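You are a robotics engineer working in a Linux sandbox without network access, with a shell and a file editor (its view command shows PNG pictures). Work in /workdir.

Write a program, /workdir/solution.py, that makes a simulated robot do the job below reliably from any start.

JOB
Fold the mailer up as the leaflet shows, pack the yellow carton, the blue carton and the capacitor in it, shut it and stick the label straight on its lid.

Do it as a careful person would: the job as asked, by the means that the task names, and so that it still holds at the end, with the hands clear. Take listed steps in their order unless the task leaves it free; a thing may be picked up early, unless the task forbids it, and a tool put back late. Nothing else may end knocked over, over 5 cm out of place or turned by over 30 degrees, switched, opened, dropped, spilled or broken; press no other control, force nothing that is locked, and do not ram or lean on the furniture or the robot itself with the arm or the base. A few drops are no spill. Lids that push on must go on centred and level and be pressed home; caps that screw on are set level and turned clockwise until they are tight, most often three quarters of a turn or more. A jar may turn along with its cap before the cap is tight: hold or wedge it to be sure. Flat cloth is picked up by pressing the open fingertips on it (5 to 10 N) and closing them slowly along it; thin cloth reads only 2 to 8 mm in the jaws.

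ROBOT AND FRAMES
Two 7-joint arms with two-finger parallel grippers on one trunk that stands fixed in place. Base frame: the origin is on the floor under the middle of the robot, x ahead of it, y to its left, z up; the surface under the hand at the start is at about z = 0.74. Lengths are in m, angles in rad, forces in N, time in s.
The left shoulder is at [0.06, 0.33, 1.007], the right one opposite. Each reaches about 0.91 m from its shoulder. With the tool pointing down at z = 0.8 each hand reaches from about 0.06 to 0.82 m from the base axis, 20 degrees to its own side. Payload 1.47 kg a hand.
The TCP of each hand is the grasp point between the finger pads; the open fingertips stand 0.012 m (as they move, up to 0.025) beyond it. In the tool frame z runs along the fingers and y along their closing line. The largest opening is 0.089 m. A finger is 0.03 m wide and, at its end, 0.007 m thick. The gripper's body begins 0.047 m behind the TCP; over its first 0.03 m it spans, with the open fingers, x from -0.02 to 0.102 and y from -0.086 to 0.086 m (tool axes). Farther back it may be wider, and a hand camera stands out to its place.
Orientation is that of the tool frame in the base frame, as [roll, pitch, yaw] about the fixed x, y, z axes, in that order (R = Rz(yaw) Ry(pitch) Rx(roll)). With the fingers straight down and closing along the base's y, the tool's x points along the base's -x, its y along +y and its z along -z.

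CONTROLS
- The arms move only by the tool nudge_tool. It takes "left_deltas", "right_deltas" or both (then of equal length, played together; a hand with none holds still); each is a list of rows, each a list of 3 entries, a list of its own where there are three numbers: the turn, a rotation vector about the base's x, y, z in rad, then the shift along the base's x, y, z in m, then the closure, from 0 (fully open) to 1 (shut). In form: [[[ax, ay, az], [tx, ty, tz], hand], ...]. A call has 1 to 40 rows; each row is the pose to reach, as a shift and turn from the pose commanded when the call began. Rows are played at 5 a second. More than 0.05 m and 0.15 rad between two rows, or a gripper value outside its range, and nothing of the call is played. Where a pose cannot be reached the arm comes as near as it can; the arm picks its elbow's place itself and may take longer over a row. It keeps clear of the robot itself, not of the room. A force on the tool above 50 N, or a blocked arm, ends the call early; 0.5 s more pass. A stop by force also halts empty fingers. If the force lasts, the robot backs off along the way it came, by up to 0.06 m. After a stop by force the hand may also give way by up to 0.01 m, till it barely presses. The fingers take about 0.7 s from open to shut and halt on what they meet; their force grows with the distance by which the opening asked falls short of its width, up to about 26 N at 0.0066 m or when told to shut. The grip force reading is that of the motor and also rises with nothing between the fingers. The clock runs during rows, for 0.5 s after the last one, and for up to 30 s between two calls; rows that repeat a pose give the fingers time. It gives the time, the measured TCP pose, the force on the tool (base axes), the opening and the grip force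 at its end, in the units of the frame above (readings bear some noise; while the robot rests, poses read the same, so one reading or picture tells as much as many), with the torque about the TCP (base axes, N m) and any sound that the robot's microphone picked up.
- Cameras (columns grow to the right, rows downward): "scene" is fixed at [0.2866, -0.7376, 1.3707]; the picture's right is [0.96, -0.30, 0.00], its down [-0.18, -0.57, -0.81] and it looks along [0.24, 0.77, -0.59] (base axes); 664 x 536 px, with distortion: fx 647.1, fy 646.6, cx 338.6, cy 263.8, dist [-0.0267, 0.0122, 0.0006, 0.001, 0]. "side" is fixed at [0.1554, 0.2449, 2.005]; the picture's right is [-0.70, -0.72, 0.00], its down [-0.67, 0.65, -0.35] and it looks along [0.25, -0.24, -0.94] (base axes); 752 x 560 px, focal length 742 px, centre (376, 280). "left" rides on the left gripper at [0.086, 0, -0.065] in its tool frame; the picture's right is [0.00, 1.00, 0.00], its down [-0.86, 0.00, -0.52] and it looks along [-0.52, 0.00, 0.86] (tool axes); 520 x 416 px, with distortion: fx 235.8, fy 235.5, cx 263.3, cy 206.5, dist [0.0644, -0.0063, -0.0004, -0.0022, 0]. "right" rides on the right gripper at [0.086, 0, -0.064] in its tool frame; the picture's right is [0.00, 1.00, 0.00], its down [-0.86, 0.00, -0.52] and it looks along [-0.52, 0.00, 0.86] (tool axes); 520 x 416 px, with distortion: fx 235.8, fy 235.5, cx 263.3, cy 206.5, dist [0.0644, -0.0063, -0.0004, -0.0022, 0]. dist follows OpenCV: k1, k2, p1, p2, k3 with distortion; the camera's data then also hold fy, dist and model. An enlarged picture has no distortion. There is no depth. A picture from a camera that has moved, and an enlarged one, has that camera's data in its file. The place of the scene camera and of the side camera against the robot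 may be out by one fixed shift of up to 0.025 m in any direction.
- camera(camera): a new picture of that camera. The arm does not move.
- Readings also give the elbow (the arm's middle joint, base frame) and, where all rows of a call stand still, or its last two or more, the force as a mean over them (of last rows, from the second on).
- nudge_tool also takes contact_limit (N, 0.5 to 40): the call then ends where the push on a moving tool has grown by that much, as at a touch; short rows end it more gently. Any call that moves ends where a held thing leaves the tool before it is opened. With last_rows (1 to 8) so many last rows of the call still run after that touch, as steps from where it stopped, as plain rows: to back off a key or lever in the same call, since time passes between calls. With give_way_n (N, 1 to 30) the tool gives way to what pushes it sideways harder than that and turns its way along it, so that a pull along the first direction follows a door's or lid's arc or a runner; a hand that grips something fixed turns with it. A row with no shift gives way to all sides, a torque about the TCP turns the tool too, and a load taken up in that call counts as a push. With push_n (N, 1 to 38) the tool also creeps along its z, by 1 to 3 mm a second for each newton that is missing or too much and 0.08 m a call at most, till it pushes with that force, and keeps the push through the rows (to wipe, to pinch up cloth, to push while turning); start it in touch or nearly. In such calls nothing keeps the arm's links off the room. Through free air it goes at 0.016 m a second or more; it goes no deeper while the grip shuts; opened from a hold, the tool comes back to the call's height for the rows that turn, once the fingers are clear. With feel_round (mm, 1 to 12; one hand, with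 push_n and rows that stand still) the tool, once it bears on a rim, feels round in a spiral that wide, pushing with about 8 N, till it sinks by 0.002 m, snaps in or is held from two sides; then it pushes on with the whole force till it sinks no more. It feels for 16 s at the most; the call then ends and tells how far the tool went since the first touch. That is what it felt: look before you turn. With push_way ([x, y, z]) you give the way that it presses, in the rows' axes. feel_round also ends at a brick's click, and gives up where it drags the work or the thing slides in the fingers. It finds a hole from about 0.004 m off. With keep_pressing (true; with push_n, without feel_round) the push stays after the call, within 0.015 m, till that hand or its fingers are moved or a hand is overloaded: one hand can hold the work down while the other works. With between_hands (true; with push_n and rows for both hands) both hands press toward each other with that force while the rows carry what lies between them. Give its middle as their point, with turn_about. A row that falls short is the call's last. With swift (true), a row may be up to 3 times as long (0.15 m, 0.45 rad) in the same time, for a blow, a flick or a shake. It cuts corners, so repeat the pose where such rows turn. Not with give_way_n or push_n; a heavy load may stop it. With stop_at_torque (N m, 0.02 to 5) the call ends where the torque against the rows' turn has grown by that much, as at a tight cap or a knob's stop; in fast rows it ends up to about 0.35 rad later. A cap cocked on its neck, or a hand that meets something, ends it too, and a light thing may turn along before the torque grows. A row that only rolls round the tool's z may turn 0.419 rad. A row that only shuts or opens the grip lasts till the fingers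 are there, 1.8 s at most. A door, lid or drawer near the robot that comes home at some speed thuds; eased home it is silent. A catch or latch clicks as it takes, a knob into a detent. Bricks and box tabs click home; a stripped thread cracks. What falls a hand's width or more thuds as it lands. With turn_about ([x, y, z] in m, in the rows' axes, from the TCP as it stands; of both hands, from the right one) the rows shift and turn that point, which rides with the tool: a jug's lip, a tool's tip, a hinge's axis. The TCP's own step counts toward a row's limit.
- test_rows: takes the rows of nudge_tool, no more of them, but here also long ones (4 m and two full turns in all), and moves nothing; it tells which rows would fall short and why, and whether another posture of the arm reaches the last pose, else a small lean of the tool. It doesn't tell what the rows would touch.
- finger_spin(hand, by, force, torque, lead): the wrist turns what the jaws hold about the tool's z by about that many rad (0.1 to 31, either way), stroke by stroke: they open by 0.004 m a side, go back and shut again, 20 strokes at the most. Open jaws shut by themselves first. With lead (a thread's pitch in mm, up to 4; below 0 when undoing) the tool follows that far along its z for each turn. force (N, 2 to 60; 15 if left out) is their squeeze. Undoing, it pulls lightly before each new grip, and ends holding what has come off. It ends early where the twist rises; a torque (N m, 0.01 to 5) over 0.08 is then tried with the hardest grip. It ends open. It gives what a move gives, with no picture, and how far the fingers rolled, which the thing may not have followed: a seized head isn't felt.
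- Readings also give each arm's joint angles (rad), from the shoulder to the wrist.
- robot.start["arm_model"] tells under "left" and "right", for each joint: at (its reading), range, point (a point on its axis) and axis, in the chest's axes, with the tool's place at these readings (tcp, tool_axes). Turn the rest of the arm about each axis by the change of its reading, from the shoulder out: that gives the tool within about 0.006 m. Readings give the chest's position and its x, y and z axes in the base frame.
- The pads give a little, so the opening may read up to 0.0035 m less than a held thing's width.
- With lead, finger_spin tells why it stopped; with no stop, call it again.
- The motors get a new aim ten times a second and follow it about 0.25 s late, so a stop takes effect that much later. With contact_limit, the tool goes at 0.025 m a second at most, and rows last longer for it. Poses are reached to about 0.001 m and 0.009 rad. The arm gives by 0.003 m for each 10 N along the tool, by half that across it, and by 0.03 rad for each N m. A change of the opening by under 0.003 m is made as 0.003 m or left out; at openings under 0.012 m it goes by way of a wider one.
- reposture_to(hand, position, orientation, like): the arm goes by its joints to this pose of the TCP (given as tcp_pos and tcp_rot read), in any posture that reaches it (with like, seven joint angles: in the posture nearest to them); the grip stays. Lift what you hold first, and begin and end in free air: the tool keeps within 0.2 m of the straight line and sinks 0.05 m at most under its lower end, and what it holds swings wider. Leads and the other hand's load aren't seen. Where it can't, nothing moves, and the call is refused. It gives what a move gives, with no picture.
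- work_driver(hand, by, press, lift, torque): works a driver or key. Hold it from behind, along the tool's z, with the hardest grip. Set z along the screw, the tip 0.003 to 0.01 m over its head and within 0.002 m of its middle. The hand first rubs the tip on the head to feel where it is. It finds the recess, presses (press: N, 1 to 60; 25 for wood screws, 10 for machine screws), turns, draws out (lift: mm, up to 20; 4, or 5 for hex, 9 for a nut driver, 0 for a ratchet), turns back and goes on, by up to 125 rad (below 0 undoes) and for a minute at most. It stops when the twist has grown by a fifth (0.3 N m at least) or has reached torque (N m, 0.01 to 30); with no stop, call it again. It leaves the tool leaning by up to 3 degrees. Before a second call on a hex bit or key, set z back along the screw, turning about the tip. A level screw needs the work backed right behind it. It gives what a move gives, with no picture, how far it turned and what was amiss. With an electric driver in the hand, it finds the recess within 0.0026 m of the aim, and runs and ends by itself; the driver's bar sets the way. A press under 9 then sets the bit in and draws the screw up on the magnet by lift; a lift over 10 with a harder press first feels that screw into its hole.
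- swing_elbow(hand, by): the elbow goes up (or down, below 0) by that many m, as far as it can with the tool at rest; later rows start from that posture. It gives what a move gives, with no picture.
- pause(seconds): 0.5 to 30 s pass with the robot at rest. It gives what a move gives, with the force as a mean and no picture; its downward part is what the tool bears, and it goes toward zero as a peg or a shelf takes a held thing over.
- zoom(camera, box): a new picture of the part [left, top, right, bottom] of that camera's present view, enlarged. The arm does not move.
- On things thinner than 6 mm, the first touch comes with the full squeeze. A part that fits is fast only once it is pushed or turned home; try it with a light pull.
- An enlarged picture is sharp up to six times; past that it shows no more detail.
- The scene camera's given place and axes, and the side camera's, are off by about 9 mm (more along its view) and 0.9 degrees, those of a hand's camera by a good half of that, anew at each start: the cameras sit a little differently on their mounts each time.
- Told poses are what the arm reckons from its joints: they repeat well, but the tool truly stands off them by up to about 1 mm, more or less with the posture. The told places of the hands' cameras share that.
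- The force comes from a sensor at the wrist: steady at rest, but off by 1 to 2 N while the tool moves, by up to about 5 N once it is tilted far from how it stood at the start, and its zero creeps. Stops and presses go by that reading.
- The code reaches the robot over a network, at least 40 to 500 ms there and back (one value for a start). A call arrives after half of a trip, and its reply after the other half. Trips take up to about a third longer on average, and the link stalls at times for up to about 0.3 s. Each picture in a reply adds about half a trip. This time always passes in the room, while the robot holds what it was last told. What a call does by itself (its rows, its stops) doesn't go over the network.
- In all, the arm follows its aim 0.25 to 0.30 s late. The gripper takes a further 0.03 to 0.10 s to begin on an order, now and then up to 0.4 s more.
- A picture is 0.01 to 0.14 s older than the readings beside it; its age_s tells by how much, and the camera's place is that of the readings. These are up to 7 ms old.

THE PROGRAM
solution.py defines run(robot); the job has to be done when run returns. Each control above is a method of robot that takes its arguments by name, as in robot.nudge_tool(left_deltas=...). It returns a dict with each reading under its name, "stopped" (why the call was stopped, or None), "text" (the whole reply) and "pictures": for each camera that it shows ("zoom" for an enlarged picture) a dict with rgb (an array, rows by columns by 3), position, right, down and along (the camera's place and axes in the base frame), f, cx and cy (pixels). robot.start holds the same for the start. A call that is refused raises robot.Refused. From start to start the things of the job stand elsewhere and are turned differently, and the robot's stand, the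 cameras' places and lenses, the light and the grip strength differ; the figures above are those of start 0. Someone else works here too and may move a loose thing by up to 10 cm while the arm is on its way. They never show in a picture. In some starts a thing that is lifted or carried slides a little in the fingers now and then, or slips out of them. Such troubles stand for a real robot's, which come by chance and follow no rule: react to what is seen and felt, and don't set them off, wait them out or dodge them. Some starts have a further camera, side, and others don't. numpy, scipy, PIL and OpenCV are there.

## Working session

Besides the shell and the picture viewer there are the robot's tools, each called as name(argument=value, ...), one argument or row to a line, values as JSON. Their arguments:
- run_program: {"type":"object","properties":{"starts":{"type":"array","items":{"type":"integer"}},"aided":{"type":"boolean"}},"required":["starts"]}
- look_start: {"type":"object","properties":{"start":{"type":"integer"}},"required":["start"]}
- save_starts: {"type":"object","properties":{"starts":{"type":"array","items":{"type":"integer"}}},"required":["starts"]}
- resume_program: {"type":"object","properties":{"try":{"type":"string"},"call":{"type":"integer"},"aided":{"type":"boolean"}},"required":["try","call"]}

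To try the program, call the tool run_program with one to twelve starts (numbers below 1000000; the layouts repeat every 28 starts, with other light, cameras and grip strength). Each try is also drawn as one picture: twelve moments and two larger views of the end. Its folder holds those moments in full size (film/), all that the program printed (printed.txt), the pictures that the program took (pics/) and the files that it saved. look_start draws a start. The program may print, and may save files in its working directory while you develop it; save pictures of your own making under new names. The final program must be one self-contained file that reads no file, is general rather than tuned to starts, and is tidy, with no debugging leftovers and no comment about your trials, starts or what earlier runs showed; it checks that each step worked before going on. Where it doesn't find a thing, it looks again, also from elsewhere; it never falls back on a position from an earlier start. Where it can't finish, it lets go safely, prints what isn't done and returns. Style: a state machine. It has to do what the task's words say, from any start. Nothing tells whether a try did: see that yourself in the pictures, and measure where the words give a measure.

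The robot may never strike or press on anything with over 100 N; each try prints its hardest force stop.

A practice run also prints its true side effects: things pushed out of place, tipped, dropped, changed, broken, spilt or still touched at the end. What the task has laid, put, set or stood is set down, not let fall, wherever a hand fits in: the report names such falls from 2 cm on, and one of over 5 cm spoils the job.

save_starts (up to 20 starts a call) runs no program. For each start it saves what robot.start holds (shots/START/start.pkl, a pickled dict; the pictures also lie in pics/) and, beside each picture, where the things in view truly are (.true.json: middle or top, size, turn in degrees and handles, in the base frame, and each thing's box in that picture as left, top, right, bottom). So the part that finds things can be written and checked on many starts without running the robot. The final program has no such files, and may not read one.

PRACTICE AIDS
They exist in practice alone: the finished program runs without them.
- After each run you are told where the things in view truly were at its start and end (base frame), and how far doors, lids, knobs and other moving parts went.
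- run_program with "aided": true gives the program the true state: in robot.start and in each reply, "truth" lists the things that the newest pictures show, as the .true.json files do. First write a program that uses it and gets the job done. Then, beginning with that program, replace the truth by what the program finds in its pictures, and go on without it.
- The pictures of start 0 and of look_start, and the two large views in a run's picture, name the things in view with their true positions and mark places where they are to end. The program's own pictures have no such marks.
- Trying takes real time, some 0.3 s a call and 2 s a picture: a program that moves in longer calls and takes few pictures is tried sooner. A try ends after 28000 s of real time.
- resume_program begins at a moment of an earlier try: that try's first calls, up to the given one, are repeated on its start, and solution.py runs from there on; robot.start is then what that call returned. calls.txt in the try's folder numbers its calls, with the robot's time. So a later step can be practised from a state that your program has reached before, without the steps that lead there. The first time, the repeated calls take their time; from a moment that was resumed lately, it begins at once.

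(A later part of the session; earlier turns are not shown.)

```bash
cd /workdir && ls && ls dev && wc -l dev/*.py
```

```text
dev
dev_bak_066
pics
runs
shots
solution.py
start0
v
build.py
dbg.py
exp_back.py
exp_ears.py
exp_label.py
exp_lid.py
exp_walls.py
folds.py
harness.py
job.py
kin.py
l.sh
lg.sh
lib0.py
lib1.py
margins.py
mk.sh
model.py
mont.py
motion.py
offline.py
ops.py
pics.py
places.py
plan.py
show.py
show.sh
steps.py
vis.py
vision.py
    13 dev/build.py
    89 dev/dbg.py
   474 dev/exp_back.py
   422 dev/exp_ears.py
   556 dev/exp_label.py
   558 dev/exp_lid.py
   418 dev/exp_walls.py
   151 dev/folds.py
   140 dev/harness.py
   714 dev/job.py
    37 dev/kin.py
    33 dev/lib0.py
   108 dev/lib1.py
    32 dev/margins.py
   111 dev/model.py
    14 dev/mont.py
   288 dev/motion.py
    22 dev/offline.py
    21 dev/ops.py
     7 dev/pics.py
     6 dev/places.py
   205 dev/plan.py
    31 dev/show.py
   187 dev/steps.py
    18 dev/vis.py
   369 dev/vision.py
  5024 total
```

```bash
cd /workdir && cat dev/motion.py
```

```text
import re

import cv2
import numpy as np
from scipy.spatial.transform import Rotation

# Lengths are in mm and angles in degrees; metres and radians appear only at the robot's interface.
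HANDS = ('left', 'right')
SIDES = {'left': -1, 'right': 1}
OTHER = {'left': 'right', 'right': 'left'}
TABLE_Z = 740.0
FULL_GAP = 89.0
UP = np.array([0.0, 0.0, 1.0])


def sin(a):
    return np.sin(np.radians(a))


def cos(a):
    return np.cos(np.radians(a))


def wrap(a):
    return (a + 180.0) % 360.0 - 180.0


def unit(v):
    v = np.asarray(v, float)
    return v / np.linalg.norm(v)


def turn(vector):
    """Rotation matrix of a rotation vector in degrees."""
    return cv2.Rodrigues(np.radians(np.asarray(vector, float)))[0]


def yaw_matrix(a):
    return np.array([[cos(a), -sin(a), 0.0], [sin(a), cos(a), 0.0], [0.0, 0.0, 1.0]])


def tip_reach(gap):
    """How far the fingertips stand beyond the TCP at this opening."""
    return np.sqrt(55.0 ** 2 - (gap / 2 - 9.0) ** 2) - 29.9


def spin_and_lean(axes, near):
    """Splits a hand's orientation into its lean and the spin that lies closest to `near`."""
    back = -axes[:, 2]
    lean = back[:2] / max(np.hypot(*back[:2]), 1e-9) * np.degrees(np.arccos(np.clip(back[2], -1, 1)))
    level = turn([lean[1], -lean[0], 0]) @ axes
    return near + wrap(np.degrees(np.arctan2(level[1, 0], level[0, 0])) - near), lean


class Pose:
    """A hand's pose: where its working point is, how it is turned and how far it is open.

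    spin is the bearing of the hand's camera and is not wrapped, so that it also tells which way
    round the wrist has to roll. lean is the tilt of the hand's body, as a horizontal vector.
    point is the working point in tool axes, from the middle between the fingertips.
    """

    def __init__(self, at, spin, lean=(0, 0), gap=0.0, point=(0, 0, 0)):
        self.at = np.array(at, float)
        self.spin = float(spin)
        self.lean = np.array(lean, float)
        self.gap = float(gap)
        self.point = np.array(point, float)

    @property
    def axes(self):
        return turn([-self.lean[1], self.lean[0], 0]) @ yaw_matrix(self.spin) @ np.diag([1.0, -1.0, -1.0])

    @property
    def tcp(self):
        return self.at - self.axes @ (self.point + UP * tip_reach(self.gap))

    def but(self, **changes):
        return Pose(**{**vars(self), **changes})

    def moved(self, shift):
        return self.but(at=self.at + shift)

    def about(self, point):
        """The same pose, described by another working point."""
        return self.but(at=self.at + self.axes @ (np.asarray(point) - self.point), point=point)

    def turned(self, vector, centre):
        """The pose swung by a rotation vector round a point."""
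        spin, lean = spin_and_lean(turn(vector) @ self.axes, self.spin)
        return self.but(at=centre + turn(vector) @ (self.at - centre), spin=spin, lean=lean)

    def toward(self, other, share):
        return Pose(**{k: v + (getattr(other, k) - v) * share for k, v in vars(self).items()})


class Frame:
    """A frame that lies on the table."""

    def __init__(self, x, y, yaw, z=TABLE_Z):
        self.origin = np.array([x, y, z], float)
        self.yaw = float(yaw)
        self.axes = yaw_matrix(yaw)

    def world(self, p):
        return self.origin + np.asarray(p, float) @ self.axes.T

    def local(self, p):
        return (np.asarray(p, float) - self.origin) @ self.axes

    def pose(self, at, spin, lean=(0, 0), gap=0.0, point=(0, 0, 0)):
        return Pose(self.world(at), spin + self.yaw, self.axes[:2, :2] @ lean, gap, point)


class Setback(Exception):
    """A step has not gone as it should. `redo` names an earlier state to go back to."""

    def __init__(self, reason, redo=None):
        super().__init__(reason)
        self.redo = redo


def check(condition, complaint, redo=None):
    if not condition:
        raise Setback(complaint, redo)


def shoulder(hand):
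    return np.array([60.0, -330.0 * SIDES[hand], 1007.0])


def heading(hand, point):
    way = point - shoulder(hand)
    return np.degrees(np.arctan2(way[..., 1], way[..., 0]))


def overreach(hand, tip, pointing):
    """By how much a fingertip's place and direction lie beyond what the arm reaches with ease."""
    wrist = tip - 271 * pointing - shoulder(hand)
    along = (wrist * pointing).sum(-1)
    across = np.sqrt(np.maximum((wrist ** 2).sum(-1) - along ** 2, 0))
    return np.maximum(np.hypot(along, across - 76) - 622, 0)


def within_reach(hand, pose):
    """The pose, drawn toward the shoulder if the arm would be stretched there."""
    tip = pose.about((0, 0, 0)).at
    inward = unit((shoulder(hand) - tip) * [1, 1, 0])
    return pose.moved(inward * 1.3 * overreach(hand, tip - 15 * inward, pose.axes[:, 2]))


def easy_spin(hand, spin, at, limit=150.0):
    """The spin nearest to this one that keeps the wrist's roll away from its stops."""
    middle = heading(hand, at)
    return float(np.clip(spin, middle - limit, middle + limit))


class Arms:
    """Moves the two hands through lists of poses and keeps the latest readings."""

    def __init__(self, robot):
        self.robot = robot
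        self.reply = robot.start
        self.aim, self.bearing, self.clicks = {}, {}, 0
        for hand in HANDS:
            self.aim[hand] = self.measured(hand)

    def gap(self, hand):
        return 1000 * self.reply[hand + '_finger_gap']

    def force(self, hand):
        return np.array(self.reply.get(hand + '_mean force', self.reply[hand + '_force']))

    def measured(self, hand):
        axes = Rotation.from_euler('xyz', self.reply[hand + '_tcp_rot']).as_matrix()
        tcp = 1000 * np.array(self.reply[hand + '_tcp_pos'])
        near = heading(hand, tcp) - SIDES[hand] * np.degrees(self.reply[hand + '_joint angles'][6])
        gap = np.clip(self.gap(hand), 0, FULL_GAP)
        return Pose(tcp + axes[:, 2] * tip_reach(gap), *spin_and_lean(axes, near), gap)

    def resync(self, hand):
        """Take the measured pose as the commanded one, keeping the opening that was asked for."""
        old, now = self.aim[hand], self.measured(hand)
        tip = now.tcp + now.axes[:, 2] * tip_reach(old.gap)
        self.aim[hand] = now.but(at=tip, gap=old.gap).about(old.point)

    def awkward(self, hand, elbow):
        """Whether the shoulder has wound itself up, or the elbow is not on the side that is wanted."""
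        swing, raised, twist = np.degrees(self.reply[hand + '_joint angles'][:3])
        return max(abs(swing - 20), abs(twist)) > 105 or elbow != 0 and elbow * sin(raised) * sin(twist) < 0.3

    def reposture(self, hand, pose, elbow=0):
        """Go to a pose with the elbow up (0), out to the side (1) or in toward the chest (-1)."""
        way, s = heading(hand, pose.at), SIDES[hand]
        like = [s * way + 70 * elbow, -15 - 25 * abs(elbow), -55 * elbow, 124, -32 * elbow, 77, s * (way - pose.spin) + 28 * elbow]
        try:
            self.reply = self.robot.reposture_to(hand=hand, position=(pose.tcp / 1000).tolist(), like=np.radians(like).tolist(),
                                                 orientation=Rotation.from_matrix(pose.axes).as_euler('xyz').tolist())
        except self.robot.Refused:
            return
        self.resync(hand)

    def rows(self, paths, step, swing):
        here = {hand: self.aim[hand] for hand in paths}
        rows = {hand: [] for hand in paths}
        for k in range(max(map(len, paths.values()))):
            goal = {hand: path[min(k, len(path) - 1)] for hand, path in paths.items()}
            count = 1
            for hand, b in goal.items():
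                a = here[hand] = here[hand].about(b.point)
                angle = abs(b.spin - a.spin) + np.linalg.norm(b.lean - a.lean)
                way = np.linalg.norm(b.at - a.at) + np.radians(angle) * np.linalg.norm(b.tcp - b.at)
                only_rolls = np.linalg.norm(b.tcp - a.tcp) + np.linalg.norm(b.lean - a.lean) < 1e-3
                count = max(count, abs(b.spin - a.spin) / 23 if only_rolls else max(way / step, angle / swing))
            count = int(np.ceil(count - 1e-6))
            for hand, b in goal.items():
                rows[hand] += [here[hand].toward(b, (i + 1) / count) for i in range(count)]
            here = goal
        return rows

    def deltas(self, hand, poses):
        start = self.aim[hand]
        return [[Rotation.from_matrix(p.axes @ start.axes.T).as_rotvec().tolist(),
                 ((p.tcp - start.tcp) / 1000).tolist(), float(np.clip(1 - p.gap / FULL_GAP, 0, 1))] for p in poses]

    def attempt(self, paths, step=36.0, swing=8.0, dwell=1, **options):
        """Play a pose or a list of poses for each hand named. Gives the reason of a stop and the rows left."""
        paths = {hand: path if isinstance(path, list) else [path] for hand, path in paths.items()}
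        rows = {hand: r + r[-1:] * dwell for hand, r in self.rows(paths, step, swing).items()}
        for k in range(0, max(map(len, rows.values())), 40):
            part = {hand: r[k:k + 40] for hand, r in rows.items()}
            self.reply = self.robot.nudge_tool(**{h + '_deltas': self.deltas(h, r) for h, r in part.items()}, **options)
            self.aim.update({hand: r[-1] for hand, r in part.items()})
            self.clicks += self.reply['text'].count('click')
            stop = self.reply['stopped'] or ' '.join(re.findall(r'.*short by.*', self.reply['text']))
            if stop:
                row = re.search(r'row (\d+)', stop)
                done = k + (int(row.group(1)) - 1 if row else 0)
                self.aim.update({hand: r[done] for hand, r in rows.items()})
                for hand in HANDS:
                    if self.reply['stopped'] or hand + ' hand' in stop:
                        self.resync(hand)
                return stop, {hand: r[done + (not self.reply['stopped']):len(r) - dwell] for hand, r in rows.items()}
        return None, {}

    def move(self, paths, carrying=False, leeway=6.0, **options):
        """Like attempt, but a stop is a setback.

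        Card that merely slips off an empty hand is none, nor is a row that falls short by less than `leeway`.
        """
        for _ in range(16):
            stop, paths = self.attempt(paths, **options)
            if not stop:
                return
            if self.reply['stopped']:
                if carrying or 'left the tool' not in stop:
                    break
                for hand, (_, force) in list(self.bearing.items()):
                    if hand not in paths:
                        self.bear(hand, force)
            elif any(max(1000 * float(way), 60 * float(angle)) > leeway
                     for way, angle in re.findall(r'short by ([\d.]+) m and ([\d.]+) rad', stop)):
                break
            if not all(paths.values()):
                return
        if self.reply['stopped']:
            self.bearing.clear()
        raise Setback(stop)

    def can_reach(self, hand, poses):
        return 'short' not in self.robot.test_rows(**{hand + '_deltas': self.deltas(hand, poses)})['text']

    def bear(self, hand, force):
        """Press straight down and keep pressing. The shift makes up for the arm's sideways give."""
        shift = unit((shoulder(hand) - self.aim[hand].at) * [1, 1, 0]) * 0.3 * force
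        self.move({hand: self.aim[hand].moved(shift)}, step=1.2, dwell=6,
                  push_n=force, push_way=[0, 0, -1], keep_pressing=True)
        self.bearing[hand] = shift, force

    def ease(self, hand):
        """Take the pressure off without dragging what lies under the hand."""
        if hand in self.bearing:
            shift, force = self.bearing.pop(hand)
            self.move({hand: self.aim[hand].moved(UP * 0.65 * force - shift)}, step=6)
            self.resync(hand)

    def wait(self, seconds):
        self.reply = self.robot.pause(seconds=seconds)
```

```bash
cd /workdir && cat dev/folds.py dev/model.py
```

```text
# ---------------------------------------------------------------- hand poses for folding
# Spins in the mailer's frame: the hand's camera toward the robot, away from it, on the hand's own side or on the other.
FACING, AWAY = {'left': -90.0, 'right': 270.0}, 90.0
OUTWARD = {'left': 180.0, 'right': 0.0}
INWARD = {'left': 0.0, 'right': 180.0}
# The label's place on the lid, where along it the fingertips pinch it, and how steeply they point when they lay it.
LABEL_U, PINCH, LABEL_PITCH = 20.0, -22.0, 22.0
FINGERTIP = [(x, y, 0) for x in (-15, 15) for y in (-6.5, 6.5)]


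def touching(box, panel, flat, spin, lean, points=FINGERTIP, centre=(0, 0, 0)):
    """The pose with the foremost of these points of the shut fingers on a panel's outer face."""
    inward = box.frame.axes @ box.inward(panel)
    pose = box.frame.pose(box.place(panel, [*flat, 0.0]), spin, lean, 0, centre)
    return pose.moved(-inward * ((np.array(points) - centre) @ pose.axes.T @ inward).max())


def pin_pose(box, u, v, spin, lean):
    """Shut fingers whose lowest corner stands on the flat card."""
    pose = box.frame.pose((u, v, CARD), spin, lean)
    return pose.moved(-UP * (FINGERTIP @ pose.axes[2]).min())


def base_pin_pose(box):
    return pin_pose(box, 42, -5, OUTWARD['right'], (15, -4))


def rim_pose(box):
    """The right hand's shut fingers on the front wall's top edge."""
    return box.frame.pose((62, -52.5, 61), FACING['right'], (16, -18), 0, (-8, -6.5, 0))


def edge_pose(box, angle, overlap, lift=0.0):
    """The left hand's near pad against the front edge, which it raises round the back crease."""
    reach = 2 * HALF_V + WALL - overlap
    return box.frame.pose((FRONT_EDGE[0], HALF_V - reach * cos(angle), reach * sin(angle) + lift),
                          OUTWARD['left'], (0, -4), FULL_GAP, (0, -FULL_GAP / 2, 0))


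def ramp_pose(box, angle, back_off=0.0, tipped=0.0):
    """The same pad as a ramp under the front wall, the base tipped up by that much. Close to the chest it leans less."""
    reach, lean = 2 * HALF_V + back_off, np.interp(box.frame.origin[0], [350, 440], [32, 45])
    at = FRONT_EDGE[0], HALF_V - reach * cos(tipped) - 42 * cos(angle + tipped), reach * sin(tipped) + 42 * sin(angle + tipped)
    return box.frame.pose(at, OUTWARD['left'], (0, -lean), FULL_GAP, (0, -FULL_GAP / 2, 0))


def behind_lid(box, hand, panel, flat, lean):
    """Shut fingers, camera uppermost, on the outside of the back wall, the lid or the tuck flap."""
    y = -SIDES[hand]
    return touching(box, panel, flat, INWARD[hand], lean, FINGERTIP + [(15, 9 * y, -22)], (15, 6.5 * y, 0))


def lid_pose(box, hand, back, lid=0.0, out=0.0):
    """A finger that reaches in from the side behind the tuck flap, and so turns the back wall."""
    s, w = SIDES[hand], np.clip((back - 90) / 35, 0, 1)
    return behind_lid(box.folded({'back': back, 'lid': lid, 'tuck': 2}), hand, 'tuck',
                      (s * (55 - 25 * w + out), HALF_V + 175), (s * (45 - 30 * w), 10 * w - 5))


def way_behind_lid(box, hand, back):
    beside = lid_pose(box, hand, back, out=45)
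    return [beside.moved(box.frame.axes @ (SIDES[hand] * 45, 0, 85)), beside, lid_pose(box, hand, back)]


def back_pose(box, back, height):
    """The left hand on the outside of the back wall or the lid, at this distance from the back crease."""
    w = np.clip((height - 50) / 125, 0, 1)
    panel = 'back' if height < WALL else 'lid' if height < WALL + LID else 'tuck'
    return behind_lid(box.folded({'back': back, 'lid': 10 * w, 'tuck': 2 * w}), 'left', panel,
                      (-30, HALF_V + height), (-15 * w, 14 - 9 * w))


def front_pose(box, angle):
    return touching(box.folded({'front': angle}), 'front', (30, -HALF_V - 44), FACING['left'], (-10, -15), centre=(-15, 0, 0))


def wall_pose(box, hand, wall):
    """Open fingers on both sides of the front wall, or of the side wall next to the hand."""
    s = SIDES[hand]
    if wall == 'side':
        return box.frame.pose((s * 82.5, -19, 41), FACING[hand], (0, -21), 34)
    at = box.folded({'front': 88}).place('front', (s * 45, -HALF_V - 34, CARD / 2))
    return box.frame.pose(at, OUTWARD[hand], (s * 20, -2), 40)


def ear_pose(box, side, end, angle):
    s, name = SIDES[side], f'{side} {end} ear'
    if end == 'back':
        lean = s * np.interp(angle, [45, 100, 150], [35, 25, 15]), np.interp(angle, [20, 100, 150], [0, -12, -15])
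        flat = s * (EAR_U + np.interp(angle, [45, 90], [40, 34])), HALF_V + 11
    else:
        lean = s * np.interp(angle, [0, 100, 150], [20, 22, 15]), 0
        flat = s * (EAR_U + 34), -HALF_V - 11
    return touching(box.folded({name: angle}), name, flat, FACING[side], lean)


def side_pose(box, side, outer, curl):
    """Shut fingers on the inner wall's back, with the side raised by `outer` and curled over by `curl`.

    As the wall curls, the hand rights itself and turns, ready to straddle it.
    """
    s, reach, w = SIDES[side], np.interp(outer, [35, 65], [52, 44]), np.interp(curl, [20, 75], [1, 0])
    box = box.folded({side + ' outer': outer, side + ' top': curl / 2, side + ' inner': curl / 2})
    return touching(box, side + ' inner', (s * (151.4 + reach), 0), FACING[side] - 90 * s * w, (s * 30 * w, -6), centre=(8 * w, 0, 0))


def straddle_pose(box, side, inside, outside, z):
    """Fingers astride a side wall, their pads at these distances from the mailer's middle."""
    return box.frame.pose((SIDES[side] * (inside + outside) / 2, 0, z), FACING[side], (0, -6), outside - inside)


def roll_pose(box, side, dip, outside):
    """Astride the side wall, the inner finger on the inner wall, which hangs by `dip` below the level."""
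    return straddle_pose(box, side, 79.3 - 44 * cos(dip) - 1.5 * sin(dip), outside, 62.1 - 44 * sin(dip) + 1.5 * cos(dip))


def wing_pose(box, side, angle):
    s, name = SIDES[side], side + ' wing'
    lean = s * np.interp(angle, [45, 100, 160], [35, 28, 20]), np.interp(angle, [20, 100, 160], [0, -15, -28])
    box = box.folded({name: angle, 'lid': box.angles['lid'] + np.interp(angle, [0, 90, 160], [6, 0, -8])})
    return touching(box, name, (s * (WING_U + 33), 145.4), FACING[side], lean)


def tuck_pose(box, lid, tuck, gap):
    """The left hand's fingers on both sides of the tuck flap."""
    at = box.folded({'lid': lid, 'tuck': tuck}).place('tuck', (-30, 235.2, CARD / 2))
    return box.frame.pose(at, OUTWARD['left'], (0, 1 - lid - tuck), gap)


def vee_pose(box, lid, tuck, reach, gap=None):
    """The left hand's near fingertip on the tuck flap, `reach` from its crease, and the far one on the lid."""
    box = box.folded({'lid': lid, 'tuck': tuck})
    near = box.place('tuck', (-38, 210.2 + reach, 0)) + [0, 7 * (lid + tuck < 91), 0]
    lean = max(0.0, lid + tuck / 2 - 90)
    across, normal = np.array([0, cos(lean), sin(lean)]), box.inward('lid')
    if gap is None:
        gap = min(FULL_GAP, (box.place('lid', (-38, 110.4, 0)) - near) @ normal / (across @ normal))
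    return box.frame.pose(near + across * gap / 2 - 2 * UP, OUTWARD['left'], (0, -lean), gap)


def shutting_pose(box, lid, reach, gap=FULL_GAP):
    """The left hand's far fingertip on the lid, `reach` from its crease."""
    at = box.folded({'lid': lid}).place('lid', (-38, 110.4 + reach, 0))
    return box.frame.pose(at - [0, gap / 2, 2], OUTWARD['left'], (0, 0), gap)


def label_pose(frame, pitch, v, z, gap):
    """The right hand's fingers one above the other, pointing along a label at this frame; v and z are the lower tip's."""
    return frame.pose((0, v + sin(pitch) * gap / 2, z + cos(pitch) * gap / 2), 180, (0, pitch - 90), gap)


# ---------------------------------------------------------------- the mailer
# Its frame: u along the base's long side, v from the front wall to the lid, z up.
CARD = 3.0
HALF_U, HALF_V, WALL = 85.8, 51.6, 59.0
EAR_U, WING_U, LID, TUCK = 82.4, 74.7, 99.8, 52.6


def both_halves(half):
    return half + [(-u, v) for u, v in reversed(half)]


def make_panels():
    """name: (parent, a point of the crease, the way the panel lies from it, its flat outline)"""
    ear = [(82.4, 54.6), (125.6, 54.7), (129.9, 58.9), (129.9, 92.7), (105.3, 107.0), (82.4, 108.5)]
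    wing = [(74.7, 112.8), (82.0, 113.9), (92.8, 118.3), (106.6, 129.8), (117.6, 144.2), (124.8, 155.7),
            (125.0, 186.0), (74.7, 204.0)]
    tuck = [(70.1, 210.2), (70.1, 242.6), (67.6, 250.6), (64.1, 256.2), (57.0, 261.0), (49.9, 262.8)]
    panels = {
        'base': (None, (0, 0), (0, 1), both_halves([(85.8, -51.6), (85.8, 51.6)])),
        'front': ('base', (0, -51.6), (0, -1), both_halves([(83.0, -110.6), (83.0, -51.6)])),
        'back': ('base', (0, 51.6), (0, 1), both_halves([(83.0, 51.6), (83.0, 110.4)])),
        'lid': ('back', (0, 110.4), (0, 1), both_halves([(75.3, 110.4), (75.3, 210.2)])),
        'tuck': ('lid', (0, 210.2), (0, 1), both_halves(tuck))}
    for side, s in SIDES.items():
        for name, parent, u, outline in (
                ('front ear', 'front', EAR_U, [(a, -b) for a, b in ear]),
                ('back ear', 'back', EAR_U, ear),
                ('wing', 'lid', WING_U, wing),
                ('outer', 'base', HALF_U, [(85.8, -53.1), (144.9, -53.1), (144.9, 53.1), (85.8, 53.1)]),
                ('top', side + ' outer', 144.9, [(144.9, -49.1), (151.4, -48.8), (151.4, 48.8), (144.9, 49.1)]),
                ('inner', side + ' top', 151.4, [(151.4, -48.8), (208.9, -46.0), (208.9, 46.0), (151.4, 48.8)])):
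            panels[f'{side} {name}'] = (parent, (s * u, 0), (s, 0), [(s * a, b) for a, b in outline])
    return panels


def prism(outline, height):
    return np.array([(u, v, z) for z in (0.0, height) for u, v in outline])


def rectangle(length, width, u=0.0, v=0.0):
    return [(u + a * length / 2, v + b * width / 2) for a, b in ((1, 1), (-1, 1), (-1, -1), (1, -1))]


PANELS = make_panels()
SLABS = {name: prism(panel[3], CARD) for name, panel in PANELS.items()}


def panel_placements(angles):
    """For each panel, the turn and shift that take its points from the flat blank to these folds."""
    placed = {'base': (np.eye(3), np.zeros(3))}
    for name, (parent, crease, way, _) in PANELS.items():
        if parent:
            crease = np.array([*crease, CARD / 2])
            fold = turn(angles.get(name, 0.0) * np.array([way[1], -way[0], 0.0]))
            axes, shift = placed[parent]
            placed[name] = axes @ fold, shift + axes @ (crease - fold @ crease)
    return placed


class Mailer:
    """Where the mailer lies and how far each of its creases is folded."""

    def __init__(self, frame, angles=()):
        self.frame = frame
        self.angles = {name: 0.0 for name in PANELS if name != 'base'}
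        self.angles.update(angles)

    def folded(self, changes):
        return Mailer(self.frame, {**self.angles, **changes})

    def place(self, panel, flat):
        """A point of the flat blank, in the mailer's frame as it is folded now."""
        axes, shift = panel_placements(self.angles)[panel]
        return np.asarray(flat, float) @ axes.T + shift

    def inward(self, panel):
        """The way a panel moves when it is folded further."""
        return panel_placements(self.angles)[panel][0][:, 2]

    def springy(self):
        """The creases that may sag or creep: of what has left the table and is not held by a rolled side."""
        if self.angles['left outer'] > 80:
            return ['lid', 'tuck', 'left wing', 'right wing']
        raised = []
        for name, (parent, *_) in PANELS.items():
            if parent in raised or name in ('front', 'back') and self.angles[name] > 8:
                raised.append(name)
        return raised

    def solids(self):
        return [self.frame.world(SLABS[name] @ axes.T + shift)
                for name, (axes, shift) in panel_placements(self.angles).items()]


# ---------------------------------------------------------------- the other things
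ITEMS = {'yellow carton': (58.0, 36.0, 18.0), 'blue carton': (40.0, 40.0, 17.0), 'capacitor': (47.0, 30.0, 19.0)}
LABEL, LABEL_HEIGHT = rectangle(50.0, 68.0), 75.5
FEEDER = rectangle(120.0, 118.0, 0.0, 48.0)
PACK_LEAN = 10.0


class Item:
    """A cuboid; its size is the extent along its frame's axes."""

    def __init__(self, frame, size):
        self.frame, self.size = frame, size

    def solids(self):
        return [self.frame.world(prism(rectangle(*self.size[:2]), self.size[2]))]
```

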